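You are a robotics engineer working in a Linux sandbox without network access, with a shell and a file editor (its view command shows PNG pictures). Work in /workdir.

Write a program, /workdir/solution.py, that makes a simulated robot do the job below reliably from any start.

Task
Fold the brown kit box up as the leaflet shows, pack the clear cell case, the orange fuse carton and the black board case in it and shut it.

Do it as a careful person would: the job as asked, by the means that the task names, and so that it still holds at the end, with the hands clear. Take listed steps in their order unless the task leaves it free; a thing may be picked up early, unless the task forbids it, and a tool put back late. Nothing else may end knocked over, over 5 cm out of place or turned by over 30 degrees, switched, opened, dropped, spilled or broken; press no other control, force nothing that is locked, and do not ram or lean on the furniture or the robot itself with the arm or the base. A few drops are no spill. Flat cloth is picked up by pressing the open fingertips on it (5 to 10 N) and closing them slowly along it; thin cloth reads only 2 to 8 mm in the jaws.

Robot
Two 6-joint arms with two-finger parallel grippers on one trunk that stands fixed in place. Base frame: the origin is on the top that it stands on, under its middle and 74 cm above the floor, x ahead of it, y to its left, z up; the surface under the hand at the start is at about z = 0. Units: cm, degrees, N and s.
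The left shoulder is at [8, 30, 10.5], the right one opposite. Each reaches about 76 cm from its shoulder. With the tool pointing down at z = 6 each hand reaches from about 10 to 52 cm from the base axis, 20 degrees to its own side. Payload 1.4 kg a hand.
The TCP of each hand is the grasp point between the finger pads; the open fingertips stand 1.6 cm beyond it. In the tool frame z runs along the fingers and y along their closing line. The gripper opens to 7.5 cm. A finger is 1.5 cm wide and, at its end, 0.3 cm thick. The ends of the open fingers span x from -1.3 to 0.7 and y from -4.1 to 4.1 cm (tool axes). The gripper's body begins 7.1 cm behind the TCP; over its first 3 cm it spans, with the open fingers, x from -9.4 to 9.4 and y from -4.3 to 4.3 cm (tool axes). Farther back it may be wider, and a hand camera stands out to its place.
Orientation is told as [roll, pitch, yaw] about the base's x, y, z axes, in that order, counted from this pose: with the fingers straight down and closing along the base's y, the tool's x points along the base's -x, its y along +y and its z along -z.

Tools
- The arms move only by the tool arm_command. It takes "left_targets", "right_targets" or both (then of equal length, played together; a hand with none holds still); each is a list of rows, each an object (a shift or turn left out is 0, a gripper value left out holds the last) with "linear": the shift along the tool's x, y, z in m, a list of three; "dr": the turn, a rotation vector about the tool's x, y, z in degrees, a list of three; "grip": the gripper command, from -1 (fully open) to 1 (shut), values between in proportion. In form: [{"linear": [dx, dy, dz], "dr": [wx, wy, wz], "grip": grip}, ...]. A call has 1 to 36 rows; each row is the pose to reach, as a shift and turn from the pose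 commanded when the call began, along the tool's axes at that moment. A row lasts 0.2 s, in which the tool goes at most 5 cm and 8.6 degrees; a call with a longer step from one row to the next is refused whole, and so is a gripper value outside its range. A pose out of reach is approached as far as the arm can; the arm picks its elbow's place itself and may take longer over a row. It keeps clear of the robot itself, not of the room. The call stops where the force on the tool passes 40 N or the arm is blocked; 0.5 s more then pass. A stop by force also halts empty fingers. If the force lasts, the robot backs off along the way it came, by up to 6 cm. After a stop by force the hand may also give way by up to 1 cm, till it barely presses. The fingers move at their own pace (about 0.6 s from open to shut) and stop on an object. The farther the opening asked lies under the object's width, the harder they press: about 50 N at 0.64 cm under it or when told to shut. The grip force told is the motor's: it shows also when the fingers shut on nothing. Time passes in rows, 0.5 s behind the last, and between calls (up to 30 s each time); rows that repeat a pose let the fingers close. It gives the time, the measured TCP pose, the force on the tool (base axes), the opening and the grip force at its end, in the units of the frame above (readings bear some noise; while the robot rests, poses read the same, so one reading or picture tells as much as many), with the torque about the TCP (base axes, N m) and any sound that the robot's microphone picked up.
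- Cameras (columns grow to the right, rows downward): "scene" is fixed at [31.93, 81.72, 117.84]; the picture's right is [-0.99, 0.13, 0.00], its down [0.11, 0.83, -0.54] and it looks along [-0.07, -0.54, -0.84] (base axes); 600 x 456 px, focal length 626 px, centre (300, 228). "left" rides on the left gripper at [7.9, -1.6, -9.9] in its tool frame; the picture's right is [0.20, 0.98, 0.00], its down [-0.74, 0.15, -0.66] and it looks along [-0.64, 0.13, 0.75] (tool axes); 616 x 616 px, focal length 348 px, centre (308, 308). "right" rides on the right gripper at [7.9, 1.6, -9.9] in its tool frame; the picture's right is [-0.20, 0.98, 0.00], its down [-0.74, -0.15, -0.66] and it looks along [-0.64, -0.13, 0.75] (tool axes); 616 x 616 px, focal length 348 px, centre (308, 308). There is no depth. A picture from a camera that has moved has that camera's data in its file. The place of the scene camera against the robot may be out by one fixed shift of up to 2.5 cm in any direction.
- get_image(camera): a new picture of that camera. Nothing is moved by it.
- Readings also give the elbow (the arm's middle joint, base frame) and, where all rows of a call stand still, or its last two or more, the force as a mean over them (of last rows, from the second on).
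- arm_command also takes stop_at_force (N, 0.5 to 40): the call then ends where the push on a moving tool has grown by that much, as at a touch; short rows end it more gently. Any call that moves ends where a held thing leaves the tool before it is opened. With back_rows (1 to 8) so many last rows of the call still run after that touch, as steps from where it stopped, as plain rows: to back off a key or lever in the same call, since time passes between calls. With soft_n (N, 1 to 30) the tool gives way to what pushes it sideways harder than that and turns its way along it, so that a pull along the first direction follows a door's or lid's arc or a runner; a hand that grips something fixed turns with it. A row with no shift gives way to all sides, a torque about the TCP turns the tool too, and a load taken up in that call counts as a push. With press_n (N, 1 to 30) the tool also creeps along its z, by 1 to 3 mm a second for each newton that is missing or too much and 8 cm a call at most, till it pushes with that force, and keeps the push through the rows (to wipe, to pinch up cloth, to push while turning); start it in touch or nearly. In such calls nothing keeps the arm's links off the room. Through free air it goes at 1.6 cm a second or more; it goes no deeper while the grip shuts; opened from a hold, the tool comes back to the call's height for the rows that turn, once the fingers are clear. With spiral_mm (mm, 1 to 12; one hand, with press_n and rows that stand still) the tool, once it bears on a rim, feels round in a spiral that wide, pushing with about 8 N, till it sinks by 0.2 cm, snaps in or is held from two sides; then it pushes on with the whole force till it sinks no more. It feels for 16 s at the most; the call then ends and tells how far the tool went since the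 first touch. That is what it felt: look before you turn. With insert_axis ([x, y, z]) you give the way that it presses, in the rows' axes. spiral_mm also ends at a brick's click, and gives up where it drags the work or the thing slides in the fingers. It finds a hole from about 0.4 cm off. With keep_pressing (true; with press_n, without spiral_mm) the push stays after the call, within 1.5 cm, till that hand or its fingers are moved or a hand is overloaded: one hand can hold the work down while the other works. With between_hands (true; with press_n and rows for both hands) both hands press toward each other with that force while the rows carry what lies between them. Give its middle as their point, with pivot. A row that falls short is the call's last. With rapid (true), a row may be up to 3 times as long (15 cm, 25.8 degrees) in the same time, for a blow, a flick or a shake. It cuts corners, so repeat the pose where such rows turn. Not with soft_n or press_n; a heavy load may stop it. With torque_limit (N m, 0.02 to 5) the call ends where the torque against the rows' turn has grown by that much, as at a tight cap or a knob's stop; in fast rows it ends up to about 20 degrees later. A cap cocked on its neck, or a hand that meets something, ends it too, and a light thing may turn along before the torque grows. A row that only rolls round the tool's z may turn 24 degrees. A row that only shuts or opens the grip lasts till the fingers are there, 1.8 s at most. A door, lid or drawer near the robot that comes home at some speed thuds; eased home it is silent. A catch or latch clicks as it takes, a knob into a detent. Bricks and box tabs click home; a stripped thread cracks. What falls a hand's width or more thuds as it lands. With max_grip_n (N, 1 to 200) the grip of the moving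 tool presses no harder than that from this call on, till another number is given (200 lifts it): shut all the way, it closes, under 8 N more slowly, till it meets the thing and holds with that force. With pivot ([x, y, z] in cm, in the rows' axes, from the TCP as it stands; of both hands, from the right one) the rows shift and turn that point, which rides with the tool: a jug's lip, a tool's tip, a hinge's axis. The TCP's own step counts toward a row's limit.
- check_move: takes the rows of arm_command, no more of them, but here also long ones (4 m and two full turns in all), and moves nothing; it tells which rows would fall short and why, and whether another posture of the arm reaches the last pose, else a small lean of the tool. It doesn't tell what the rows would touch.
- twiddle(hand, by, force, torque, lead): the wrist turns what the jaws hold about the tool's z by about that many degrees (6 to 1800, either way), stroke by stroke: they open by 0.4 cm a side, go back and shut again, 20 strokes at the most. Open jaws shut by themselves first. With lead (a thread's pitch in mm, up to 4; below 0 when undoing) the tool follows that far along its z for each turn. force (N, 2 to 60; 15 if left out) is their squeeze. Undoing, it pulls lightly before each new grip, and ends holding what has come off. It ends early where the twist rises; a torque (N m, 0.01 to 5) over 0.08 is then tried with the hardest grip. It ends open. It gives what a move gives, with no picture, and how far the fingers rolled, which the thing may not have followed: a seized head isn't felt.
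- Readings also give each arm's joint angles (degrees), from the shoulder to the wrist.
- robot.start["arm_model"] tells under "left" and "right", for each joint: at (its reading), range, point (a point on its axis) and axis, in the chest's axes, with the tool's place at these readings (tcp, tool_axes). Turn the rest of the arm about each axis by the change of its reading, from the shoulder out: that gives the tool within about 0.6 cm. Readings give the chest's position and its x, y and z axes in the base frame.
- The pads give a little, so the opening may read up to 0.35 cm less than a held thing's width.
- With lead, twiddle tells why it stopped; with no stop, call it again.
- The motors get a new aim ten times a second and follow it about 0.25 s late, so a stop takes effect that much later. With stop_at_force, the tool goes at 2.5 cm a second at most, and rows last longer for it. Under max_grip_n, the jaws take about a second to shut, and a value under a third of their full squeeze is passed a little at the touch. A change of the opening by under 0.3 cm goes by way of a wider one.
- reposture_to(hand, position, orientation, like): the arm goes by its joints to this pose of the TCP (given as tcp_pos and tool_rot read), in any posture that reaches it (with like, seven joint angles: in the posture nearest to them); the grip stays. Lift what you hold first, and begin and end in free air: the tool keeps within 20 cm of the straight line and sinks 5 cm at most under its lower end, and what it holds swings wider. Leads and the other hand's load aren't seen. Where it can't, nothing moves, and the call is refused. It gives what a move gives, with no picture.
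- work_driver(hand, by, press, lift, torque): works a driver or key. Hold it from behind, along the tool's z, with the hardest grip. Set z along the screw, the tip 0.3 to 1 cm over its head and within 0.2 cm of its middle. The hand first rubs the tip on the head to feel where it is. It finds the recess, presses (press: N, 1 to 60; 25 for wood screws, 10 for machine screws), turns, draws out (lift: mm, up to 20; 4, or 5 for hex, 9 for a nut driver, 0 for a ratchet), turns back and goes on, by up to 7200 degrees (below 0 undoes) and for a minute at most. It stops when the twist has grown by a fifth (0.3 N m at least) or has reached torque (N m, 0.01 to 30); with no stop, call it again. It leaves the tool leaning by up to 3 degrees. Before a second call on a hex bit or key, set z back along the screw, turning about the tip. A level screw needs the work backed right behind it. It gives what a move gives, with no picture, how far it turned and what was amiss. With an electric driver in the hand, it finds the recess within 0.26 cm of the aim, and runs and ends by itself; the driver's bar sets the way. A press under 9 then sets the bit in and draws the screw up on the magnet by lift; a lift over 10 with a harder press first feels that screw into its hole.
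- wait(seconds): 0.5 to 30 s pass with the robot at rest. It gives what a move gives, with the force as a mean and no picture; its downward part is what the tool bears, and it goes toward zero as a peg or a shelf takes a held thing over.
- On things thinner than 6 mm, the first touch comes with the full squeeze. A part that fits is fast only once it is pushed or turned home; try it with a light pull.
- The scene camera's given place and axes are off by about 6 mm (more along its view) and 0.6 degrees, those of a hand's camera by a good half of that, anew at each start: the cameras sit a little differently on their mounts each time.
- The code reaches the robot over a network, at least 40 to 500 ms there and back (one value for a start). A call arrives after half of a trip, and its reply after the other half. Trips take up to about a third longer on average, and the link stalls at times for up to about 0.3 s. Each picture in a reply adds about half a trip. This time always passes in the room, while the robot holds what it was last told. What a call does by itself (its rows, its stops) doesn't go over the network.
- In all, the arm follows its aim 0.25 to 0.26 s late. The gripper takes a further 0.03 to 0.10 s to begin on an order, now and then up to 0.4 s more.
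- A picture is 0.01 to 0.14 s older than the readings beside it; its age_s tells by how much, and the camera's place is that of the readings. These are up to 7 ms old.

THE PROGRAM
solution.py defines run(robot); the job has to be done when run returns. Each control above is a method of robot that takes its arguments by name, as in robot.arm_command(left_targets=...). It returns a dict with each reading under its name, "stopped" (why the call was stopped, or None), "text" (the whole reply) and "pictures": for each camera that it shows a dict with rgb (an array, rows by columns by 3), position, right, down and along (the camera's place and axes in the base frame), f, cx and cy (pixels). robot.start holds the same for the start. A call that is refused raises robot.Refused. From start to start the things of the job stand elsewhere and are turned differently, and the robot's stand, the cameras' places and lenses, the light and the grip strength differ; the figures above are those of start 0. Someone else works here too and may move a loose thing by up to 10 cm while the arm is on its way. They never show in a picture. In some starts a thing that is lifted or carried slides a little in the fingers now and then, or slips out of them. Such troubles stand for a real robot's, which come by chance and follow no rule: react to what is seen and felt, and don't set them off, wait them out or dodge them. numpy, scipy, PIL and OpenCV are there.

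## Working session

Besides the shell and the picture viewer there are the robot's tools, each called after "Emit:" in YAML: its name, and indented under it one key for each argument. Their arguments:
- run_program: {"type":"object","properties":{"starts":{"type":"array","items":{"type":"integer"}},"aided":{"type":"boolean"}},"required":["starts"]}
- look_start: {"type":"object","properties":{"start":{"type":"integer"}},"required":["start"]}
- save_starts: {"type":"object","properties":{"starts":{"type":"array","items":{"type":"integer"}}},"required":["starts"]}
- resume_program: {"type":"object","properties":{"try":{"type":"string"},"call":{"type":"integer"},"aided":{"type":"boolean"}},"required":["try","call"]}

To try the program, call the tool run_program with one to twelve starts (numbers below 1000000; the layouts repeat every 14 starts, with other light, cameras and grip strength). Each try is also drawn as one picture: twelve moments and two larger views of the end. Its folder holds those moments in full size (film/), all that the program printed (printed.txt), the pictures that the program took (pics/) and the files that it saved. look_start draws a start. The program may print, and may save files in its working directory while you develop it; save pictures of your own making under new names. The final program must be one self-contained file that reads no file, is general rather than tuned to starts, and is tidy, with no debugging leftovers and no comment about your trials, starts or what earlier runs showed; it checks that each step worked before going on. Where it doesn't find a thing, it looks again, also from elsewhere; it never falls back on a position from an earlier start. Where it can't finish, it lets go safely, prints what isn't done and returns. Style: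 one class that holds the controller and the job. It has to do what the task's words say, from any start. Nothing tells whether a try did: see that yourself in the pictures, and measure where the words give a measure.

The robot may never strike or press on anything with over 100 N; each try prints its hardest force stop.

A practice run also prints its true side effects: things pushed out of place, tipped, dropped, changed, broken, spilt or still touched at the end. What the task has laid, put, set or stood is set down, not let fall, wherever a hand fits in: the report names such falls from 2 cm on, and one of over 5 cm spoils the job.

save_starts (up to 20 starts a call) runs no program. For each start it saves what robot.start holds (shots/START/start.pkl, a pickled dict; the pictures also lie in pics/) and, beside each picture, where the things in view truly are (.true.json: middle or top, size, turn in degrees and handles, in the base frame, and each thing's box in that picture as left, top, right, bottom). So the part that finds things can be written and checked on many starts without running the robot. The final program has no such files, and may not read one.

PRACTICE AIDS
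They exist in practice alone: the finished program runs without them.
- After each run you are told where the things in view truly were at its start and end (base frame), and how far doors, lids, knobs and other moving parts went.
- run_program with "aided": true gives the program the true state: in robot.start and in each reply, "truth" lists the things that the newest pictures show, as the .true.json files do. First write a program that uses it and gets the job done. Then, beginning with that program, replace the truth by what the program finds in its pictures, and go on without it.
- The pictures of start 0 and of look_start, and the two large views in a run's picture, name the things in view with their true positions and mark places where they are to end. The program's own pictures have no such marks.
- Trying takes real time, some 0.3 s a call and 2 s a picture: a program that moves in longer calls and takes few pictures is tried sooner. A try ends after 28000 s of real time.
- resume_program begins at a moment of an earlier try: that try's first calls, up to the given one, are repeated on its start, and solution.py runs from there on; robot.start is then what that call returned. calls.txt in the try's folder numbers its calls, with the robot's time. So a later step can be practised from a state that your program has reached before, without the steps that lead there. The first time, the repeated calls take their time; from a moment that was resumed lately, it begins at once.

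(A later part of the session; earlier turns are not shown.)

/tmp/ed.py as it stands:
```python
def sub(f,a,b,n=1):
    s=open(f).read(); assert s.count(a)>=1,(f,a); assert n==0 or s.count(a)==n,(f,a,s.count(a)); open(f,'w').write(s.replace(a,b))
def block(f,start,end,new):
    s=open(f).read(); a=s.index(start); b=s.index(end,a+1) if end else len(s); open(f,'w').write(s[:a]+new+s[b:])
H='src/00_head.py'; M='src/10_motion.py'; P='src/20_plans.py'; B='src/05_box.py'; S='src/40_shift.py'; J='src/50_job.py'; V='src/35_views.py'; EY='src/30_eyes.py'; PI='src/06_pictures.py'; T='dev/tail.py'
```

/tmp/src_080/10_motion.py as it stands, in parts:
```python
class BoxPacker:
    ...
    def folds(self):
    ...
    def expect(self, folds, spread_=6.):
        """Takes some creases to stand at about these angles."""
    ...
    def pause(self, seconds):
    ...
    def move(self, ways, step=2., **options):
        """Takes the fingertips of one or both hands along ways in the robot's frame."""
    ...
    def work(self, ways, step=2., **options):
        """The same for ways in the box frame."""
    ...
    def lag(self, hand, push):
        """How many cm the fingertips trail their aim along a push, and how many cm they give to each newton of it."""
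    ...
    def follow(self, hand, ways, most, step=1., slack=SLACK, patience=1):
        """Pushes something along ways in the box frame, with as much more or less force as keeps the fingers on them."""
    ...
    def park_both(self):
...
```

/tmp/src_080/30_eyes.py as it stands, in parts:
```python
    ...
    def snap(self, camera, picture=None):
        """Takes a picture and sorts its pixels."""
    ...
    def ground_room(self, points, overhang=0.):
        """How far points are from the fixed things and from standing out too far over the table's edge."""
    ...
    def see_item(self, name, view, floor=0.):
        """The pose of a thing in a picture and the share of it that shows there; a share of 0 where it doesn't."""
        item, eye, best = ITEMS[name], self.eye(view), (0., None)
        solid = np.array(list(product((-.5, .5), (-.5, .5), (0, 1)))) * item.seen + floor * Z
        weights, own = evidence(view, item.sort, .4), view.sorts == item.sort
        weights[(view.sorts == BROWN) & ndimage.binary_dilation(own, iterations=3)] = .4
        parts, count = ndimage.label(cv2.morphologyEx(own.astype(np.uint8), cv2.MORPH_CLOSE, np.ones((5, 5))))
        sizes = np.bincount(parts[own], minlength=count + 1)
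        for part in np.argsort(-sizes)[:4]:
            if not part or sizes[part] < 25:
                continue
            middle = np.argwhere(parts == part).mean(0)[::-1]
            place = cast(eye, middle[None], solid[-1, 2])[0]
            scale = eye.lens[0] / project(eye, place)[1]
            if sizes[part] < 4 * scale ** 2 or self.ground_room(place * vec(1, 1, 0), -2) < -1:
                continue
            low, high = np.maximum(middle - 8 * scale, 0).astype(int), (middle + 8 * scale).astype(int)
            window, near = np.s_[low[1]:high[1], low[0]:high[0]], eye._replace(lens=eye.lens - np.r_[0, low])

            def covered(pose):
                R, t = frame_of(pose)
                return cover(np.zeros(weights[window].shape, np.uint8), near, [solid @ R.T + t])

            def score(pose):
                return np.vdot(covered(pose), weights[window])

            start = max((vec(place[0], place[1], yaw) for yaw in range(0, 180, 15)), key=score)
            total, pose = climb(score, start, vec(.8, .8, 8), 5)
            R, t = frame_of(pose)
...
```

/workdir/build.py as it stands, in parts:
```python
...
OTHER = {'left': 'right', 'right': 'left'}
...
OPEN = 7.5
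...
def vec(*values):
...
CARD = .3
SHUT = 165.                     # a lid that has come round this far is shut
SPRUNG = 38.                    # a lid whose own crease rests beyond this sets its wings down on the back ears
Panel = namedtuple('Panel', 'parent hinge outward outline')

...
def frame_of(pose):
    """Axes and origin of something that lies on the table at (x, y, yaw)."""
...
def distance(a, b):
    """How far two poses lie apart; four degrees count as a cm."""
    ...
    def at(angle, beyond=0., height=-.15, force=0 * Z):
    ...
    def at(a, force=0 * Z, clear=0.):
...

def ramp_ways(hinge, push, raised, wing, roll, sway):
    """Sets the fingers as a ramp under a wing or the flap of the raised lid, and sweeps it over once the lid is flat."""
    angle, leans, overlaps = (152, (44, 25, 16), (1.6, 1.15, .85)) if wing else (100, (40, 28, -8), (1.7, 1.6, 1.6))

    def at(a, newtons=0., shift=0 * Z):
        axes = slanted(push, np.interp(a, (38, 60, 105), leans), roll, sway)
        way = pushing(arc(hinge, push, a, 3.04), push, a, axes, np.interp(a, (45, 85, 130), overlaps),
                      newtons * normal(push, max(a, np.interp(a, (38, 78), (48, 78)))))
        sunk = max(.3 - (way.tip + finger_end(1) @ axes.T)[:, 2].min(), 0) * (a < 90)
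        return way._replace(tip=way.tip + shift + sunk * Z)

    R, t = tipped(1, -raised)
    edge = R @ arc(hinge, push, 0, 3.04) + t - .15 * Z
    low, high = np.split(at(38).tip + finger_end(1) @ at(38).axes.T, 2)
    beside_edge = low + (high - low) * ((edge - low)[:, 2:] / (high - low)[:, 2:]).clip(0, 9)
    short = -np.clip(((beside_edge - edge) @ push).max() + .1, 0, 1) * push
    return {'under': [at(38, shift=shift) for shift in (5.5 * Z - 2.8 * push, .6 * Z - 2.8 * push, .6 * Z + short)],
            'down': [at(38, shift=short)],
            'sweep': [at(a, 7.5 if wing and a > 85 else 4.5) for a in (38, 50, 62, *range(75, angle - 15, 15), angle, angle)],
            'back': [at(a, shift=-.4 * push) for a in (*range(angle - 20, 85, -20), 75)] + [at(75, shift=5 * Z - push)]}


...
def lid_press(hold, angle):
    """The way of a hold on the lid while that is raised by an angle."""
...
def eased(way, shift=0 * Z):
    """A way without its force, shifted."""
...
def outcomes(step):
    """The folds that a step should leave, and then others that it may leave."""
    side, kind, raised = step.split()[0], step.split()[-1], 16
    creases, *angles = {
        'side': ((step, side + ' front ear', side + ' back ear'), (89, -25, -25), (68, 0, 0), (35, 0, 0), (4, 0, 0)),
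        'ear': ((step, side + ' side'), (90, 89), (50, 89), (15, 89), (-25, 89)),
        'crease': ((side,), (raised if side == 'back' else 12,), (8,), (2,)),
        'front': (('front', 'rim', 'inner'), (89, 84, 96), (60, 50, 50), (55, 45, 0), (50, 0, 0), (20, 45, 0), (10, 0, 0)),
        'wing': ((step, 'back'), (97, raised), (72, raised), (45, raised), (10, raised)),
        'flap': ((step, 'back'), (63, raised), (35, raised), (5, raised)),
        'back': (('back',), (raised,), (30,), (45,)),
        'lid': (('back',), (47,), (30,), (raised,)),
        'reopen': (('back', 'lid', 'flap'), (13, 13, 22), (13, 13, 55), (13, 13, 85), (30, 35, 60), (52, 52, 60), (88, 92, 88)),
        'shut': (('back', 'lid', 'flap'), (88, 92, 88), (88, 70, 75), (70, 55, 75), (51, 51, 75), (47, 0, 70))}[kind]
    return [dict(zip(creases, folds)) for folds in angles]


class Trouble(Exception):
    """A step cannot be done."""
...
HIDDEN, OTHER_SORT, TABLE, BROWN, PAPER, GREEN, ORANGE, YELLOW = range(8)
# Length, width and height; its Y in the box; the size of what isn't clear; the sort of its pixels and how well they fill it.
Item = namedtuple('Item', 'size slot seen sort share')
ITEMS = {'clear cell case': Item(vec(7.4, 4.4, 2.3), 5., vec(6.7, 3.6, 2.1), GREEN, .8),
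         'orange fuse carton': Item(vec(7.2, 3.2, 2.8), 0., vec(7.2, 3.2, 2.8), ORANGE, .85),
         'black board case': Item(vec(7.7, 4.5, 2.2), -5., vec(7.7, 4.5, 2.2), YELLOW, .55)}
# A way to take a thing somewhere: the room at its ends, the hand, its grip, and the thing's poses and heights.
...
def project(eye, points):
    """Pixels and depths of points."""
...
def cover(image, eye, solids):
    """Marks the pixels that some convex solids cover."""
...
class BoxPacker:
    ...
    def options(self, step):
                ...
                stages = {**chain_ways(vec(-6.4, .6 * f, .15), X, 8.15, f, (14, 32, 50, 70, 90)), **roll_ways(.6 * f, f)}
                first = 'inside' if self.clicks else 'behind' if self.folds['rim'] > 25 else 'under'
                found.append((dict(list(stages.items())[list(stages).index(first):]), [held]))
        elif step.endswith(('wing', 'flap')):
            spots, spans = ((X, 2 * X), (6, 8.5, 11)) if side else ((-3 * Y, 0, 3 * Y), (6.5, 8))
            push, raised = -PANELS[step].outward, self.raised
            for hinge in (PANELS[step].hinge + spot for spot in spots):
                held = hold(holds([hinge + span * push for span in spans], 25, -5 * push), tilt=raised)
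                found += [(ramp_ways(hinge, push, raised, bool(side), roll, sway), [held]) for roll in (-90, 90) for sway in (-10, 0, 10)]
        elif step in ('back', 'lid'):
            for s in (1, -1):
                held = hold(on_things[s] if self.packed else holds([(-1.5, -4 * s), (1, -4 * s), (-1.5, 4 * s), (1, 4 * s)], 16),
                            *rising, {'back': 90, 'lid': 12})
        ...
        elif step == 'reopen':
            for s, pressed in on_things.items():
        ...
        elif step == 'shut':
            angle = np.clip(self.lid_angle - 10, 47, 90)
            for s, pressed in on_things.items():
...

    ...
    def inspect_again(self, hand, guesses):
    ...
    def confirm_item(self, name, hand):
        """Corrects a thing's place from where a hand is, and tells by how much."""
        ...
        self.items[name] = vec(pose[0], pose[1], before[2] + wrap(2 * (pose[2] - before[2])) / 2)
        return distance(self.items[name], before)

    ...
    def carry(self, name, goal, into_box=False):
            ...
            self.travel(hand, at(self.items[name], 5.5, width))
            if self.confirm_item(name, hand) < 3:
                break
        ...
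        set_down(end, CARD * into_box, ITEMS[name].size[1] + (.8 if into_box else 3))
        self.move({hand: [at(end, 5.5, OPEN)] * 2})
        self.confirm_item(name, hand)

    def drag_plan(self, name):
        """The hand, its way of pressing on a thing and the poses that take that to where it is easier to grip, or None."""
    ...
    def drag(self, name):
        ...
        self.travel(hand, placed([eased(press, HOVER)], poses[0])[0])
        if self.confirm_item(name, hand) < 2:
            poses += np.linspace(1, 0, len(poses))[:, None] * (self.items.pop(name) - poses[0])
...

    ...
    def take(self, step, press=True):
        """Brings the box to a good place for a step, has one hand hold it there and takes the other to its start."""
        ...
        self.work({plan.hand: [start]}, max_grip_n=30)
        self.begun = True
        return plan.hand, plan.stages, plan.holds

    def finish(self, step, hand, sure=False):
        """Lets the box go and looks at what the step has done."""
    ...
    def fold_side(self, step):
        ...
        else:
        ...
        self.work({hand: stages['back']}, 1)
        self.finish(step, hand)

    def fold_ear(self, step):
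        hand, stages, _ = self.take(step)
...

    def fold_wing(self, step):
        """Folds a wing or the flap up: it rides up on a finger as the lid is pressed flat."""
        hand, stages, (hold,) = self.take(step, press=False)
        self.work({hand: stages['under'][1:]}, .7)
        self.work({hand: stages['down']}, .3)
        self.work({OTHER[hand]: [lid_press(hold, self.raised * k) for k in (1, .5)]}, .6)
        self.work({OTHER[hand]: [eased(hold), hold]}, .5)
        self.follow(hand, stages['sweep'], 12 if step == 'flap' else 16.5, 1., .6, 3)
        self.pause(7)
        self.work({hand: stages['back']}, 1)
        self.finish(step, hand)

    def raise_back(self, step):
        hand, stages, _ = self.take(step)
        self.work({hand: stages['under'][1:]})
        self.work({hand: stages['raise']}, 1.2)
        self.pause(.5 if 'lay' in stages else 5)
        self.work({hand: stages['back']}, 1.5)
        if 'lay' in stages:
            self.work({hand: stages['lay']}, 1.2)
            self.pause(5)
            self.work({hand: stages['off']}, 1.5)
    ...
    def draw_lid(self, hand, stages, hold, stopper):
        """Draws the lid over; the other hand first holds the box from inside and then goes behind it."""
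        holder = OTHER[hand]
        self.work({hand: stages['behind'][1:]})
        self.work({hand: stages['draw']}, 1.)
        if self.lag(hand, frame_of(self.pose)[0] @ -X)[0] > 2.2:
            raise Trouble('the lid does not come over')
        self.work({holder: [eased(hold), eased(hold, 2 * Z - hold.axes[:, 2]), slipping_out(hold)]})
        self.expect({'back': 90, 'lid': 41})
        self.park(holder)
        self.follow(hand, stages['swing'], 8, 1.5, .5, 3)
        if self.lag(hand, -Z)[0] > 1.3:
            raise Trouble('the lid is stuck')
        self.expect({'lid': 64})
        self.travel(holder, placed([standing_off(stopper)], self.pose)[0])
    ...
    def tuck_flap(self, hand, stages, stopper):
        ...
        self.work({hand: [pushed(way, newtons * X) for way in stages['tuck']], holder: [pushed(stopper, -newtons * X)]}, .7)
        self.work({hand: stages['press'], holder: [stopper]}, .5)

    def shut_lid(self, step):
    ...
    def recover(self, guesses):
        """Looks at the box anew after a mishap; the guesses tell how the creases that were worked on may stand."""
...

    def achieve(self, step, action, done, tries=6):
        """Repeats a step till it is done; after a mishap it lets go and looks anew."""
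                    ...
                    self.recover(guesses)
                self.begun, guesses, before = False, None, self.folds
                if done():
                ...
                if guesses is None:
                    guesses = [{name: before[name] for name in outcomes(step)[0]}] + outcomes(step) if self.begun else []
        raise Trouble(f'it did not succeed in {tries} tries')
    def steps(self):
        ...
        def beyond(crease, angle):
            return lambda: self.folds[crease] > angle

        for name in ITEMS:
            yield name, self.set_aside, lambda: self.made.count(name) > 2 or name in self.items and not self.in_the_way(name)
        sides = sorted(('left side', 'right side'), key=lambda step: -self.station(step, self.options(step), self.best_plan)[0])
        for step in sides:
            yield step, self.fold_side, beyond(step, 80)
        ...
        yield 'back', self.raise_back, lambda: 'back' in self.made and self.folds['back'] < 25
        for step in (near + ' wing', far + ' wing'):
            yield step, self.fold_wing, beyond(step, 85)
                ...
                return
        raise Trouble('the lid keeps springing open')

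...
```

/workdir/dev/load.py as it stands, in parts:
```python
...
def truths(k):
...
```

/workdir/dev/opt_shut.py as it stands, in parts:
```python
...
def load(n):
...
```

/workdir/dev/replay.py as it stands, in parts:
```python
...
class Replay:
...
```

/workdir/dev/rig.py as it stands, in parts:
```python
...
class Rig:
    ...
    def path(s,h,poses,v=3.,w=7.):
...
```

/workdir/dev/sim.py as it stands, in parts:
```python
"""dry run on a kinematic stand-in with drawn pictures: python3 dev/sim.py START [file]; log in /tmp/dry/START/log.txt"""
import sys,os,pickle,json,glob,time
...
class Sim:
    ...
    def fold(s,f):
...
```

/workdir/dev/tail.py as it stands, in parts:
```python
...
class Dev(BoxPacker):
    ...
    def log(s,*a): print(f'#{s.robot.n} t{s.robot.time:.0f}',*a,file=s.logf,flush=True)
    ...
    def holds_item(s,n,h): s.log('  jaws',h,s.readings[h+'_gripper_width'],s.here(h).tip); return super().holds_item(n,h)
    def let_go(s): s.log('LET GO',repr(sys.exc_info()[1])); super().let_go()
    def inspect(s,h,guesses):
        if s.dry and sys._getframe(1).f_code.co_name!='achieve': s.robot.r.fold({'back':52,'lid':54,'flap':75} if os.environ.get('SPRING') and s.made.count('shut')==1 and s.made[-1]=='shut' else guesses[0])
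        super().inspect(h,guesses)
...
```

```bash
cd /workdir; cat dev/shuts.py; sed -n 1,200p dev/mj.py | grep -n -iE "def |class |creep|soft|stiff" | cut -c1-200
```

```text
exec(open('/workdir/dev/load.py').read()); exec(open('/workdir/dev/mj.py').read())
import multiprocessing as mp
def seq(g,n,keys): return [int(re.search(n+r'=(-?\d+)',l)[1]) for l in g.notes if any(k in l for k in keys)]
def ok(g):
    l=[l for l in g.notes if 'press' in l]
    if not l: return False
    b,d,f=map(int,re.search(r'back=(-?\d+) lid=(-?\d+) flap=(-?\d+)',l[-1]).groups()); return b+d>176 and f>70
def summ(g):
    F=g.tf(); return f"{'OK ' if ok(g) else 'BAD'} mu{g.P['mu']:.2f} y{g.P['yield']:.0f} fc{g.P['flap c']:.2f} r0 {g.rest0:.0f} {seq(g,'flap',['swing','cradle','squeeze','tuck','press'])} rest {g.rests()['flap']:.0f} end {F['back']:.0f} {F['lid']:.0f} {F['flap']:.0f} hard{g.hardest:.0f} box{g.tbox()}"
def one(a):
    seed,k,kw=a; kw=dict(kw); g=shut_trial(seed,kw.pop('pose'),**{'err':1.15,'rest':56+12*(seed*.618%1),**kw}); return ok(g),g.rests()['flap'],max(seq(g,'flap',['t'])),g.hardest,f'{seed} '+summ(g)
K0=dict(K) if 'K' in globals() else {}
def batch(k={},n=24,show=3,**kw):
    if K0: K.update({**K0,**k})
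    MJ.plans={}; one((0,k,kw)); p=list(MJ.plans.values())[0]; w=p.stages['draw'][0]
    with mp.Pool(2) as pool: R=pool.map(one,[(s,k,kw) for s in range(n)],chunksize=2)
    o,rest,mx,hard=(np.array([r[i] for r in R]) for i in range(4))
    print(k,kw,f'{p.hand} room {p.room:.1f} y{w.tip[1]:.1f} z{w.axes[:,2]} f{w.finger:.0f} in {o.sum()}/{n} rest>76: {(rest>76).sum()} maxf {np.percentile(mx,[10,50,90,100])} hard {hard.max():.0f}',flush=True)
    for r in [r for r in R if not r[0] or r[1]>76][:show]: print('   ',r[4],flush=True)
3:def S_(v): return ' '.join(f'{x:.6g}' for x in np.ravel(v))
4:def quat(R): return np.roll(Rotation.from_matrix(R).as_quat(),1)
8:def build(P):
10:    def mesh(n,V): assets.append(f'<mesh name="{n}" vertex="{S_(V/100)}"/>'); return n
14:            s+=f'<body gravcomp="1"><inertial pos="{S_(piv[j]/100)}" mass="{.5 if j<3 else .15}" diaginertia=".001 .001 .001"/><joint name="{h}{j}" pos="{S_(piv[j]/100)}" axis="{S_(ax[j])}" damping
15:            acts.append(f'<position name="{h}{j}" joint="{h}{j}" kp="{STIFFNESS[j]}"/>')
16:            if PLAY[j]: s+=f'<joint name="{h}p{j}" pos="{S_(piv[j]/100)}" axis="{S_(ax[j])}" damping="{STIFFNESS[j]*.08}" armature=".004" stiffness="{STIFFNESS[j]*2.5}" range="{-PLAY[j]} {PLAY[j]}"
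24:    def geom(n,R=np.eye(3),t=0*Z):
29:    def hinged(n,kids='',R=np.eye(3),t=0*Z):
32:        return f'<body pos="{S_(t/100)}" quat="{S_(quat(R))}"><joint name="{n}" pos="{S_(p.hinge/100)}" axis="{S_(np.cross(p.outward,Z))}" damping="{M*.04}" armature="3e-5" range="-1.5 3.0" stiffne
42:def params(seed,**kw):
46:class MJ(BoxPacker):
48:    def __init__(s,P,pose,folds,rests):
57:    def jump(s,h,q,w):
60:    def tick(s,n):
68:    def read_angles(s,h): return np.degrees(s.d.qpos[s.qa[h]])+Q0 if hasattr(s,'qa') else PARKED
69:    def send(s,paths,**o):
78:    def force(s,h):
80:    def pause(s,t): s.tick(int(50*t))
81:    def travel(s,h,w): s.jump(h,s.angles(h,w.tip,w.axes)[0],w.width); s.aim[h]=eased(w); s.tick(s.slow)
83:    def park(s,h,needed=None):
85:    def confirm_box(s,h): pass
86:    def inspect_again(s,*a): pass
87:    def bring(s,step,options,plan_at):
91:    def options(s,step): return [] if (step,tuple(s.pose.round()),s.P.get('pick')) in s.plans else super().options(step)
92:    def finish(s,step,hand,*a,**k): s.said=(a,k); s.rise(OTHER[hand],6.5); s.rise(hand,12); s.pause(2)
93:    def tf(s): return dict(zip(LEN,np.degrees(s.d.qpos[s.cq])))
94:    def rests(s): return dict(zip(LEN,np.degrees(s.d.ctrl[s.cc])))
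95:    def tbox(s):
98:    def st(s,tag,*hands):
104:    def tag(s):
106:    def work(s,ways,*a,**k): tag=s.tag(); super().work(ways,*a,**k); s.st(tag,*ways)
107:    def follow(s,h,*a,**k): tag=s.tag(); r=super().follow(h,*a,**k); s.st(tag+f' f{np.linalg.norm(s.aim[h].force):.0f}',h); return r
109:def shut_trial(seed,pose=(21,13.7,-160),rest=None,verbose=False,start=(47,0),**kw):
116:def wing_trial(seed,step,pose,verbose=False,start=0,**kw):
123:def reopen_trial(seed,pose,start=(52,54),rest=60,**kw):
```

```bash
cd /workdir; sed -n 28,33p dev/mj.py | cut -c1-420; sed -n 42,140p dev/mj.py | cut -c1-330; grep -n "REAL" dev/*.py | head -3 | cut -c1-300
```

```text
        return f'<geom name="{n}" type="mesh" mesh="{mesh(n,V)}" density="{P["rho"]}"/>'
    def hinged(n,kids='',R=np.eye(3),t=0*Z):
        p=PANELS[n]; M=LEN[n]*P['c']/100*P.get(n+' c',1)
        acts.append(f'<position name="{n}" joint="{n}" kp="{M/np.radians(P["yield"])}" forcerange="{-M} {M}"/>')
        return f'<body pos="{S_(t/100)}" quat="{S_(quat(R))}"><joint name="{n}" pos="{S_(p.hinge/100)}" axis="{S_(np.cross(p.outward,Z))}" damping="{M*.04}" armature="3e-5" range="-1.5 3.0" stiffness="{M*P["hard"]}"/>{geom(n)}{kids}</body>'
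    b='<body name="box"><freejoint name="box"/>'+geom('floor')+''.join(geom(n,*fr[n]) for n in FIXED)
def params(seed,**kw):
    r=np.random.default_rng(seed); e=kw.pop('err',1)
    P=dict(off={h:r.normal(size=3)*vec(.22,.22,.18)*e for h in HANDS},mu=r.uniform(.45,1.),muc=r.uniform(.4,.5),mut=r.uniform(.35,.5),c=r.uniform(1.05,1.3),jf=r.uniform(.8,1.2),rho=185,hard=.05,
           box=r.normal(size=3)*vec(.12,.12,.7)*e,trip=r.uniform(.1,.7),u=r.random(4)); P['yield']=13; P.update(kw); return P
class MJ(BoxPacker):
    plans={}; verbose=False
    def __init__(s,P,pose,folds,rests):
        super().__init__(FAKE); s.P=P; s.m=build(P); s.d=mujoco.MjData(s.m); s.state[:60]=0; s.pose=pose; s.readings=dict(s.readings,stopped=None,text=''); s.hardest=0; s.notes=[]
        s.expect({**FIXED,'left back ear':90,'right back ear':90,'left front ear':90,'right front ear':90,**folds}); m,d=s.m,s.d
        s.qa={h:[m.joint(f'{h}{j}').qposadr[0] for j in range(6)] for h in HANDS}; s.ca={h:[m.actuator(f'{h}{j}').id for j in range(7) if j<6]+[m.actuator(h+'g').id] for h in HANDS}
        s.cq=[m.joint(n).qposadr[0] for n in LEN]; s.cc=[m.actuator(n).id for n in LEN]; s.cj=[m.joint(n).id for n in LEN]
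        d.qpos[s.cq]=d.ctrl[s.cc]=m.qpos_spring[s.cq]=np.radians([{'left back ear':90,'right back ear':90,**folds,**rests}.get(n,0) for n in LEN])
        tp=pose+P['box']; d.joint('box').qpos=np.r_[tp[:2]/100,0,quat(about(Z,tp[2]))]; s.target={}
        for h in HANDS: s.jump(h,PARKED,0.)
        s.tick(10)
    def jump(s,h,q,w):
        s.sent[h]=s.wanted[h]=q; s.aim[h]=s.way_at(h,q,w); s.target[h]=np.r_[np.radians(q-Q0),w/200]; s.d.ctrl[s.ca[h]]=s.target[h]; s.d.qpos[s.qa[h]]=s.target[h][:6]; s.trailing[h]=np.zeros(6)
        for f in (1,-1): s.d.joint(f'{h}f{f}').qpos=w/200
    def tick(s,n):
        d=s.d
        for _ in range(n):
            for h in HANDS:
                c=d.ctrl[s.ca[h]]; step=(s.target[h]-c)*.2; step[6]=np.clip(s.target[h][6]-c[6],-.0008,.0008); d.ctrl[s.ca[h]]=c+step
            q,r=d.qpos[s.cq],d.ctrl[s.cc]; r=r+(np.abs(q-r)>np.radians(13))*(.6*q-r)*.02/3.3*(np.sign(q-r)==np.sign(.6*q-r)); d.ctrl[s.cc]=s.m.qpos_spring[s.cq]=r
            mujoco.mj_step(s.m,d,10)
        for h in HANDS: s.readings[h+'_gripper_width']=200*d.joint(h+'f1').qpos[0]
    def read_angles(s,h): return np.degrees(s.d.qpos[s.qa[h]])+Q0 if hasattr(s,'qa') else PARKED
    def send(s,paths,**o):
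        paths={h:s.rows_for(h,p) for h,p in paths.items()}
        for k in range(max(map(len,paths.values()))):
            for half in (.5,1):
                for h,p in paths.items():
                    r=p[min(k,len(p)-1)]; s.target[h]=s.target[h]+(np.r_[np.radians(r[:6]-Q0),r[6]/200]-s.target[h])*half
                s.tick(5)
            s.hardest=max(s.hardest,*(np.linalg.norm(s.force(h)) for h in HANDS))
        s.sent.update({h:p[-1,:6] for h,p in paths.items()}); s.tick(25); s.tick(int(s.P['trip']*50))
    def force(s,h):
        mujoco.mj_rnePostConstraint(s.m,s.d); return sum(s.d.cfrc_ext[s.m.geom(f'{h}f{f}').bodyid[0],3:] for f in (1,-1))
    def pause(s,t): s.tick(int(50*t))
    def travel(s,h,w): s.jump(h,s.angles(h,w.tip,w.axes)[0],w.width); s.aim[h]=eased(w); s.tick(s.slow)
    slow=10
    def park(s,h,needed=None):
        s.jump(h,PARKED,0.); s.tick(s.slow)
    def confirm_box(s,h): pass
    def inspect_again(s,*a): pass
    def bring(s,step,options,plan_at):
        key=(step,tuple(s.pose.round()),s.P.get('pick'))
        if key not in s.plans: s.state[:54]=PLANERR; s.plans[key]=plan_at(s.pose,[o for o in options if s.P.get('pick',lambda o:True)(o)]); s.state[:54]=0
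        return s.plans[key]
    def options(s,step): return [] if (step,tuple(s.pose.round()),s.P.get('pick')) in s.plans else super().options(step)
    def finish(s,step,hand,*a,**k): s.said=(a,k); s.rise(OTHER[hand],6.5); s.rise(hand,12); s.pause(2)
    def tf(s): return dict(zip(LEN,np.degrees(s.d.qpos[s.cq])))
    def rests(s): return dict(zip(LEN,np.degrees(s.d.ctrl[s.cc])))
    def tbox(s):
        q=s.d.joint('box').qpos; R,t=frame_of(s.pose); T=Rotation.from_quat(np.roll(q[3:],-1)).as_matrix(); p=q[:3]*100+T@(6.4*X)-t
        return np.r_[(R.T@p)[:2]-(6.4,0),wrap(np.degrees(np.arctan2(T[1,0],T[0,0]))-s.pose[2])]
    def st(s,tag,*hands):
        R,t=frame_of(s.pose); o=[]
        for h in hands: w=s.here(h); o.append(f"{h[0]} {R.T@(w.tip-t)} e{R.T@(w.tip-s.aim[h].tip)} F{(R.T@s.force(h)).round(0)} w{w.width:.1f}")
        F=s.tf(); line=' '.join([f't{s.d.time:.0f}',tag,*o,'|',*[f'{short(n)}={F[n]:.0f}' for n in s.show],f'box{s.tbox()}']); line=re.sub(r'\[ ','[',re.sub(' +',' ',line)); s.notes.append(line)
        if s.verbose: print(line)
    show=('back','lid','flap')
    def tag(s):
        f=sys._getframe(2); return '+'.join(re.findall(r"stages\['(.*?)'\]",linecache.getline(f.f_code.co_filename,f.f_lineno))) or f.f_code.co_name
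    def work(s,ways,*a,**k): tag=s.tag(); super().work(ways,*a,**k); s.st(tag,*ways)
    def follow(s,h,*a,**k): tag=s.tag(); r=super().follow(h,*a,**k); s.st(tag+f' f{np.linalg.norm(s.aim[h].force):.0f}',h); return r
FAKE=Fake(0); PLANERR=ckpt('077_start5',20).state[:54].copy(); np.set_printoptions(precision=1)
def shut_trial(seed,pose=(21,13.7,-160),rest=None,verbose=False,start=(47,0),**kw):
    r=np.random.default_rng(seed+999); y=r.uniform(13,70); kw={'yield':y,'c':np.interp(y,(13,70),(1.15,1.7)),'flap c':r.uniform(.5,1),'back c':r.uniform(.5,1),'mu':r.uniform(.55,1.3),**kw}
    P=params(seed,packed=1,**kw); rest=rest or 48+26*P['u'][0]
    g=MJ(P,vec(*pose),{'back':start[0],'lid':start[1],'flap':65,'left wing':100,'right wing':100},{'flap':rest,'left wing':96+7*P['u'][1],'right wing':96+7*P['u'][2]}); g.verbose=verbose; g.rest0=rest
    try: g.shut_lid('shut')
    except Trouble as t: g.said=str(t); g.let_go(); g.pause(3)
    return g
def wing_trial(seed,step,pose,verbose=False,start=0,**kw):
    P=params(seed,**kw); done={'flap':{'left wing':100,'right wing':100},'right wing':{'left wing':100},'left wing':{}}[step]; back=14+6*P['u'][0]
    g=MJ(P,vec(*pose),{'back':back,'lid':0,'flap':0,'left wing':0,'right wing':0,**done,step:start},{}); g.verbose=verbose; g.show=('back',step); g.expect({'back':17})
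    try: g.fold_wing(step)
    except Trouble as t: g.said=str(t); g.let_go(); g.pause(3)
    return g
REAL={'yield':19,'c':1.2,'back c':1}
def reopen_trial(seed,pose,start=(52,54),rest=60,**kw):
    r=np.random.default_rng(seed+999); P=params(seed,packed=1,**{**REAL,'yield':r.uniform(16,24),'mu':r.uniform(.55,1.3),'flap c':r.uniform(.5,1),**kw})
    g=MJ(P,vec(*pose),{'back':start[0],'lid':start[1],'flap':65,'left wing':100,'right wing':100},{'flap':rest,'left wing':96+7*P['u'][1],'right wing':96+7*P['u'][2]})
    g.reopen_lid('reopen'); return g
dev/mj.py:122:REAL={'yield':19,'c':1.2,'back c':1}
dev/mj.py:124:    r=np.random.default_rng(seed+999); P=params(seed,packed=1,**{**REAL,'yield':r.uniform(16,24),'mu':r.uniform(.55,1.3),'flap c':r.uniform(.5,1),**kw})
```

```bash
cd /workdir; cat > /tmp/e1.py <<'E'
exec(open('/tmp/ed.py').read())
sub(B,"""SHUT = 165.                     # a lid that has come round this far is shut
SPRUNG = 38.                    # a lid whose own crease rests beyond this sets its wings down on the back ears
""","""SHUT = 150.                     # a lid that has been pressed home and stays beyond this angle is held by its flap
""")
sub(B,"Item(vec(7.4, 4.4, 2.3), 5., ","Item(vec(7.4, 4.4, 2.3), 4.85, ")
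sub(B,"Item(vec(7.7, 4.5, 2.2), -5., ","Item(vec(7.7, 4.5, 2.2), -4.8, ")
sub(B,"def ramp_ways(hinge, push, raised, wing, roll, sway):","def ramp_ways(hinge, push, raised, wing, standing, roll, sway):")
sub(B,"""if wing else (100, (40, 28, -8), (1.7, 1.6, 1.6))
""","""if wing else (100, (40, 28, -8), (1.7, 1.6, 1.6))
    overlaps = np.maximum(overlaps, vec(0, 1.35, 1.15) * standing)
""")
sub(B,"""    return {'under': [at(38, shift=shift) for""","""    back = [at(a, shift=-.4 * push) for a in ((135, 122) if wing else (75,))]
    return {'under': [at(38, shift=shift) for""")
sub(B,"""[at(a, shift=-.4 * push) for a in (*range(angle - 20, 85, -20), 75)] + [at(75, shift=5 * Z - push)]}""","""back + [eased(back[-1], 5 * Z - .6 * push * (not wing))]}""")
sub(B,"'wing': ((step, 'back'), (97, raised),","'wing': ((step, 'back'), (100, raised),")
sub(B,"""        'shut': (('back', 'lid', 'flap'), (88, 92, 88), (88, 70, 75), (70, 55, 75), (51, 51, 75), (47, 0, 70))}[kind]""",
"""        'shut': (('back', 'lid', 'flap'), (51, 45, 72), (70, 55, 75), (88, 65, 75), (50, 25, 65), (47, 0, 65)),
        'press': (('back', 'lid', 'flap'), (88, 93, 86), (70, 55, 75), (51, 51, 75))}[kind]""")
sub(B,"(52, 52, 60), (88, 92, 88)),","(52, 52, 60)),")
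sub(P,"""                found += [(ramp_ways(hinge, push, raised, bool(side), roll, sway), [held]) for roll in (-90, 90) for sway in (-10, 0, 10)]""",
"""                found += [(ramp_ways(hinge, push, raised, bool(side), self.folds[step] > 75, roll, sway), [held])
                          for roll in (-90, 90) for sway in (-10, 0, 10)]""")
sub(P,"angle = np.clip(self.lid_angle - 10, 47, 90)","angle = np.interp(self.lid_angle, (35, 47, 57, 100), (35, 47, 47, 90))")
sub(J,"""        self.begun = True
        return plan.hand""","""        self.begun = step
        return plan.hand""")
sub(J,"        self.begun = True\n","        self.begun = step\n")
block(J,"    def fold_wing(","    def raise_back",'''    def fold_wing(self, step):
        """Folds a wing or the flap up: it rides up on a finger as the lid is pressed flat.

        If it is felt to spring against the finger at the end of the sweep, that counts for more than a doubtful picture.
        """
        most, against = (12, X) if step == 'flap' else (16.5, Z)
        hand, stages, (hold,) = self.take(step, press=False)
        self.work({hand: stages['under'][1:]}, .7)
        self.work({hand: stages['down']}, .3)
        self.work({OTHER[hand]: [lid_press(hold, self.raised * k) for k in (1, .5)]}, .6)
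        self.work({OTHER[hand]: [eased(hold), hold]}, .5)
        self.follow(hand, stages['sweep'], most, 1., .6, 3)
        felt = frame_of(self.pose)[0] @ against @ self.readings[hand + '_ft_force'] > 3
        self.pause(7)
        self.work({hand: stages['back']}, 1)
        self.finish(step, hand)
        rest = outcomes(step)[0][step]
        if felt and rest - 33 < self.folds[step] < rest:
            self.expect({step: rest}, 3.)

''')
sub(J,"""        self.work({hand: stages['draw']}, 1.)
        if self.lag(hand, frame_of(self.pose)[0] @ -X)[0] > 2.2:
            raise Trouble('the lid does not come over')
""","""        self.work({hand: stages['draw']}, 1.)
        self.made.append('draw')
        if self.lag(hand, forward)[0] > 2.2:
            raise Trouble('the lid does not come over')
""")
sub(J,"""        holder = OTHER[hand]
        self.work({hand: stages['behind'][1:]})""","""        holder, forward = OTHER[hand], frame_of(self.pose)[0] @ -X
        self.work({hand: stages['behind'][1:]})""")
sub(J,"""        if self.lag(hand, -Z)[0] > 1.3:
            raise Trouble('the lid is stuck')
""","""        if max(self.lag(hand, push)[0] for push in (-Z, forward)) > 1.2:
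            self.made = [step for step in self.made if 'wing' not in step]
            raise Trouble('the wings do not go in')
""")
sub(J,"""        self.work({hand: stages['press'], holder: [stopper]}, .5)
""","""        if self.lag(hand, -Z)[0] > .9:
            raise Trouble('the flap does not go in')
        self.work({hand: stages['press'], holder: [stopper]}, .5)
        if self.lag(hand, -Z)[0] > 1:
            raise Trouble('the lid does not go home')
        self.begun = 'press'
""")
sub(J,"""        self.finish(step, hand)
        self.inspect_again(OTHER[hand], outcomes(step))
""",'''        self.finish('press', hand)
        self.inspect_again(OTHER[hand], outcomes('press'))

    def lid_tried(self, times):
        """Whether the lid has been drawn over so often. One that seems shut and yet lets the things show is looked at anew."""
        if self.made.count('draw') >= times and self.lid_angle > SHUT:
            self.park_both()
            view = self.snap('scene')
            if any(share > .3 and np.linalg.norm((pose - self.pose)[:2]) < 20
                   for share, pose in (self.see_item(name, view, CARD) for name in ITEMS)):
                self.recover(outcomes('shut'))
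        return self.made.count('draw') >= times
''')
sub(J,"def achieve(self, step, action, done, tries=6):","def achieve(self, step, action, done, tries=8):")
sub(J,"self.begun, guesses, before = False, None, self.folds","self.begun, guesses, before = None, None, self.folds")
sub(J,"+ outcomes(step) if self.begun else []","+ outcomes(self.begun) if self.begun else []")
block(J,"        for step in (near + ' wing', far + ' wing'):","        raise Trouble('the lid keeps",'''        wings = [(step, self.fold_wing, stands(step)) for step in (near + ' wing', far + ' wing')]
        yield from wings
        yield 'flap', self.fold_wing, beyond('flap', 50)
        yield 'lid', self.raise_back, lambda: self.lid_angle > 38
        for name in ITEMS:
            yield name, self.pack, lambda: name in self.packed
        for attempt in range(4):
            if attempt:
                yield 'reopen', self.reopen_lid, lambda: self.lid_angle < 42
                yield from wings
                yield 'flap', self.fold_wing, beyond('flap', 45)
                yield 'lid', self.raise_back, lambda: self.lid_angle > 27
            yield 'shut', self.shut_lid, lambda: self.lid_tried(attempt + 1)
            if self.lid_angle > SHUT:
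                return
''')
sub(J,"""            return lambda: self.folds[crease] > angle

""","""            return lambda: self.folds[crease] > angle

        def stands(wing):
            return lambda: wing in self.made and self.folds[wing] > max(97 - 3 * self.made.count(wing), 85)

""")
# things
sub(EY,"""            if sizes[part] < 4 * scale ** 2 or self.ground_room(place * vec(1, 1, 0), -2) < -1:
                continue
""","")
sub(EY,"""eye._replace(lens=eye.lens - np.r_[0, low])
""","""eye._replace(lens=eye.lens - np.r_[0, low])
            if min(own[window].sum() / 4, sizes[part] / 1.5) < scale ** 2 or self.ground_room(place * vec(1, 1, 0), -2) < -1:
                continue
""")
sub(EY,"solid = np.array(list(product((-.5, .5), (-.5, .5), (0, 1)))) * item.seen + floor * Z","solid = CUBE * item.seen + floor * Z")
open(EY,'a').write('''    def shows_in_box(self, name, view):
        """Whether a thing's colour shows where it is believed to lie in the box, and hardly anywhere else in there."""
        eye, own = self.eye(view), view.sorts == ITEMS[name].sort

        def count(size, pose):
            R, t = frame_of(pose)
            return np.sum(own & (cover(np.zeros(own.shape, np.uint8), eye, [CUBE * size @ R.T + t]) > 0))

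        scale = eye.lens[0] / project(eye, frame_of(self.items[name])[1])[1]
        there = count(ITEMS[name].size + vec(2.4, 1.4, .6), self.items[name])
        return there > max(scale ** 2, .85 * count(vec(16, 21, 6), self.pose))

''')
sub(B,"# Length, width and height; its Y","CUBE = np.array(list(product((-.5, .5), (-.5, .5), (0, 1))))\n# Length, width and height; its Y")
sub(S,"        return distance(self.items[name], before)","        return self.items[name] - before")
sub(S,"if self.confirm_item(name, hand) < 3:","if distance(self.confirm_item(name, hand), 0) < 3:")
sub(S,"if self.confirm_item(name, hand) < 2:","if np.linalg.norm(self.confirm_item(name, hand)[:2]) < 2.5:")
sub(S,"""        self.move({hand: [at(end, 5.5, OPEN)] * 2})
        self.confirm_item(name, hand)
""","""        self.move({hand: [at(end, 5.5, OPEN)] * 2})
        if not (into_box and self.shows_in_box(name, self.snap(hand))):
            self.confirm_item(name, hand)
""")
E
python3 /tmp/e1.py; grep -n "begun\|SPRUNG" src/*.py; tail -22 src/30_eyes.py; sed -n 30,50p src/10_motion.py; sed -n '/def let_go/,$p' src/10_motion.py
cat > /tmp/i2.py <<'E'
exec(open('/workdir/dev/replay.py').read())
def job(k):
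    r=Replay('080',k); g=r.g; L=open(r.d+'/log.txt').read().split('\n'); out=[]; name=None; jaws=0
    for l in L:
        if 'CARRY' in l: name=[n for n in ITEMS if n in l][0]; box=l.endswith('0.]') and re.search(r'\[-?0\. +-?[05]\. +-?0\.\]',l); jaws=0
        if 'jaws' in l: jaws+=1
        if name and box and jaws==2 and ' item ' in l:
            v=r.view(int(l.split()[0][1:])); R,t=frame_of(g.pose); res=[]
            for dy in (0,1.5,-2.5):
                g.items[name]=R@Y*({0:5,1:0,2:-5}[list(ITEMS).index(name)]+dy)+t+g.pose[2]*Z; res.append(int(g.shows_in_box(name,v)))
            out.append(f"{name.split()[1]}{res}{g.see_item(name,v,CARD)[0]:.2f}"); name=None
    rec=[x for x in r.R if x['camera']=='scene'][-1]
    f=r.fs[-1]; J=json.load(open(f[:-3]+'json')); rec=dict(r.R[-1],pic=len(r.fs),camera='scene'); v=r.view(rec)
    print(k,*out,os.path.basename(f),[round(float(g.see_item(n,v,CARD)[0]),2) for n in ITEMS],flush=True)
import multiprocessing as mp
mp.Pool(2).map(job,[112,113,114,115,116,117,118,119,120,121,123,125])
E
OMP_NUM_THREADS=1 python3 /tmp/i2.py
```

```text
src/10_motion.py:18:        self.begun = False                                                 # whether the present step has touched the card
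src/50_job.py:17:        self.begun = step
src/50_job.py:89:        self.begun = step
src/50_job.py:209:        self.begun = 'press'
src/50_job.py:299:                self.begun, guesses, before = None, None, self.folds
src/50_job.py:308:                    guesses = [{name: before[name] for name in outcomes(step)[0]}] + outcomes(self.begun) if self.begun else []
            def score(pose):
                return np.vdot(covered(pose), weights[window])

            start = max((vec(place[0], place[1], yaw) for yaw in range(0, 180, 15)), key=score)
            total, pose = climb(score, start, vec(.8, .8, 8), 5)
            R, t = frame_of(pose)
            area = cv2.contourArea(cv2.convexHull(project(eye, solid @ R.T + t)[0].astype(np.float32)))
            best = max(best, (total / area / item.share, pose), key=lambda b: b[0])
        return best

    def shows_in_box(self, name, view):
        """Whether a thing's colour shows where it is believed to lie in the box, and hardly anywhere else in there."""
        eye, own = self.eye(view), view.sorts == ITEMS[name].sort

        def count(size, pose):
            R, t = frame_of(pose)
            return np.sum(own & (cover(np.zeros(own.shape, np.uint8), eye, [CUBE * size @ R.T + t]) > 0))

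        scale = eye.lens[0] / project(eye, frame_of(self.items[name])[1])[1]
        there = count(ITEMS[name].size + vec(2.4, 1.4, .6), self.items[name])
        return there > max(scale ** 2, .85 * count(vec(16, 21, 6), self.pose))

    def folds(self):
        return box_in(self.state)[1]

    @property
    def lid_angle(self):
        return self.folds['back'] + self.folds['lid']

    @property
    def raised(self):
        """How far the lid's end stands off the table, as an angle about the back wall's foot."""
        return self.folds['back'] + .75 * self.folds['lid']

    def expect(self, folds, spread_=6.):
        """Takes some creases to stand at about these angles."""
        slots = fold_slots(folds)
        self.state[slots] = list(folds.values())
        self.doubt[slots] = self.doubt[:, slots] = 0
        self.doubt = loosened(self.doubt, slots, spread_)

    def loosen(self, spread_):
        """Takes the box to have been moved a little."""
    def let_go(self):
        """Has both hands ease off, open where they hold something, and lift clear."""
        for hand in HANDS:
            now, width = eased(self.aim[hand]), self.readings[hand + '_gripper_width']
            if self.readings[hand + '_gripper_force'] > 3 and width > .1:
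                now = now._replace(width=min(width + 1.2, OPEN))
            with suppress(Trouble):
                self.move({hand: [now] * 2}, 1.)
        for hand in sorted(HANDS, key=lambda hand: -self.aim[hand].tip[2]):
            with suppress(Trouble):
                self.rise(hand, max(7, min(self.aim[hand].tip[2] + 3, 13)))

112 cell[1, 1, 0]0.87 fuse[1, 0, 0]0.86 board[1, 1, 0]0.98 1005_scene.png [0.0, 0.0, 0.0]
114 cell[1, 0, 0]0.77 fuse[1, 0, 0]1.03 board[1, 1, 0]0.95 board[1, 1, 0]1.14 1187_scene.png [0.0, 0.0, 0.0]
113 cell[1, 0, 0]0.73 fuse[1, 0, 0]0.71 board[1, 1, 0]1.09 1056_scene.png [0.0, 0.0, 0.0]
115 cell[1, 0, 0]0.88 fuse[1, 0, 0]0.28 board[1, 1, 0]1.09 1035_scene.png [0.0, 0.0, 0.0]
116 cell[1, 0, 0]0.77 fuse[1, 0, 0]0.91 board[1, 1, 0]1.06 938_scene.png [0.0, 0.0, 0.0]
118 cell[1, 1, 0]0.62 fuse[1, 0, 0]0.96 board[1, 0, 0]1.14 1267_scene.png [0.19, 0.63, 0.63]
117 cell[1, 0, 0]0.88 fuse[1, 0, 0]0.89 board[1, 1, 0]1.12 1011_scene.png [0.0, 0.0, 0.0]
119 cell[1, 1, 0]0.75 fuse[1, 0, 0]1.04 board[1, 1, 0]1.13 941_scene.png [0.0, 0.0, 0.0]
123 cell[1, 1, 0]0.92 fuse[1, 0, 0]1.02 board[1, 1, 0]1.12 1218_scene.png [0.59, 0.0, 0.0]
120 cell[1, 0, 0]0.67 fuse[1, 0, 0]0.87 board[1, 1, 0]1.07 board[1, 1, 0]1.10 board[1, 1, 0]1.16 1034_scene.png [0.0, 0.0, 0.0]
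121 cell[1, 1, 0]0.75 fuse[1, 0, 0]0.96 board[1, 1, 0]1.13 1065_scene.png [0.0, 0.0, 0.0]
125 cell[1, 0, 0]0.87 fuse[1, 0, 0]0.00 fuse[1, 0, 0]0.94 board[1, 1, 0]1.13 954_scene.png [0.0, 0.0, 0.0]
```

```bash
cd /workdir; cat > /tmp/e2.py <<'E'
exec(open('/tmp/ed.py').read())
sub(M,"self.begun = False                                                 # whether the present step has touched the card","self.begun = None                                                  # the step that has touched the card, till it is done")
sub(T,"s.made.count('shut')==1 and s.made[-1]=='shut'","s.made.count('press')==1 and s.made[-1]=='press'")
sub(T,"    def let_go(s):","""    def forced(s,kind):
        t=[t for t in s.robot.start.get('truth') or [] if t['name']=='brown kit box']
        return s.made.count('draw')==1 and (os.environ.get('FORCE')==kind or t and np.hypot(*(vec(*t[0]['centre'][:2])-FORCED[kind]))<.3)
    def draw_lid(s,*a):
        super().draw_lid(*a)
        if s.forced('A'):
            s.made=[m for m in s.made if 'wing' not in m]
            if s.dry: s.robot.r.fold({'back':52,'lid':38,'flap':65})
            raise Trouble('forced after swing')
    def squeeze(s,*a):
        r=super().squeeze(*a)
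        if s.forced('B'):
            if s.dry: s.robot.r.fold({'back':52,'lid':42,'flap':75})
            raise Trouble('forced after fold')
        return r
    def let_go(s):""")
E
python3 /tmp/e2.py; python3 - <<'E'
exec(open('/workdir/dev/load.py').read())
for k in range(14): print(k,truths(k)['brown kit box']['centre'],truths(k)['brown kit box']['yaw'])
for k in (112,117):
    print(pickle.load(open(f'/workdir/runs/080_start{k}/records.pkl','rb'))[0]['tpose'])
E
sed -n 12,20p src/10_motion.py
```

```text
0 [15.8, 15.2, 0.2] -101.0
1 [31.5, 37.5, 0.2] -26.0
2 [24.5, 33.3, 0.2] 157.0
3 [35.4, 33.8, 0.2] 170.0
4 [25.3, 29.6, 0.2] -141.0
5 [26.1, 34.3, 0.2] -131.0
6 [28.8, 31.4, 0.2] -137.0
7 [27.0, 19.9, 0.2] -98.0
8 [30.5, 26.4, 0.2] 162.0
9 [20.9, -14.1, 0.2] 139.0
10 [25.0, -11.5, 0.2] 161.0
11 [20.1, 15.5, 0.2] -46.0
12 [27.1, 33.3, 0.2] 81.0
13 [27.9, 29.6, 0.2] -81.0
[ 15.8  15.2 -11. ]
[ 26.1  34.3 -41. ]
        self.aim = {hand: self.here(hand) for hand in HANDS}               # the same as ways
        self.trailing = {hand: np.zeros(6) for hand in HANDS}
        self.unsettled = set(HANDS)
        self.tints, self.last_views, self.views = {}, {}, []
        self.table = np.full(GROUND.shape[:2], 9.)                         # cm inside the table's edge
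        self.blocks, self.items, self.made, self.packed = [], {}, [], []
        self.begun = None                                                  # the step that has touched the card, till it is done
        self.mirror = 1                                                    # -1 where the table is free on the right
```

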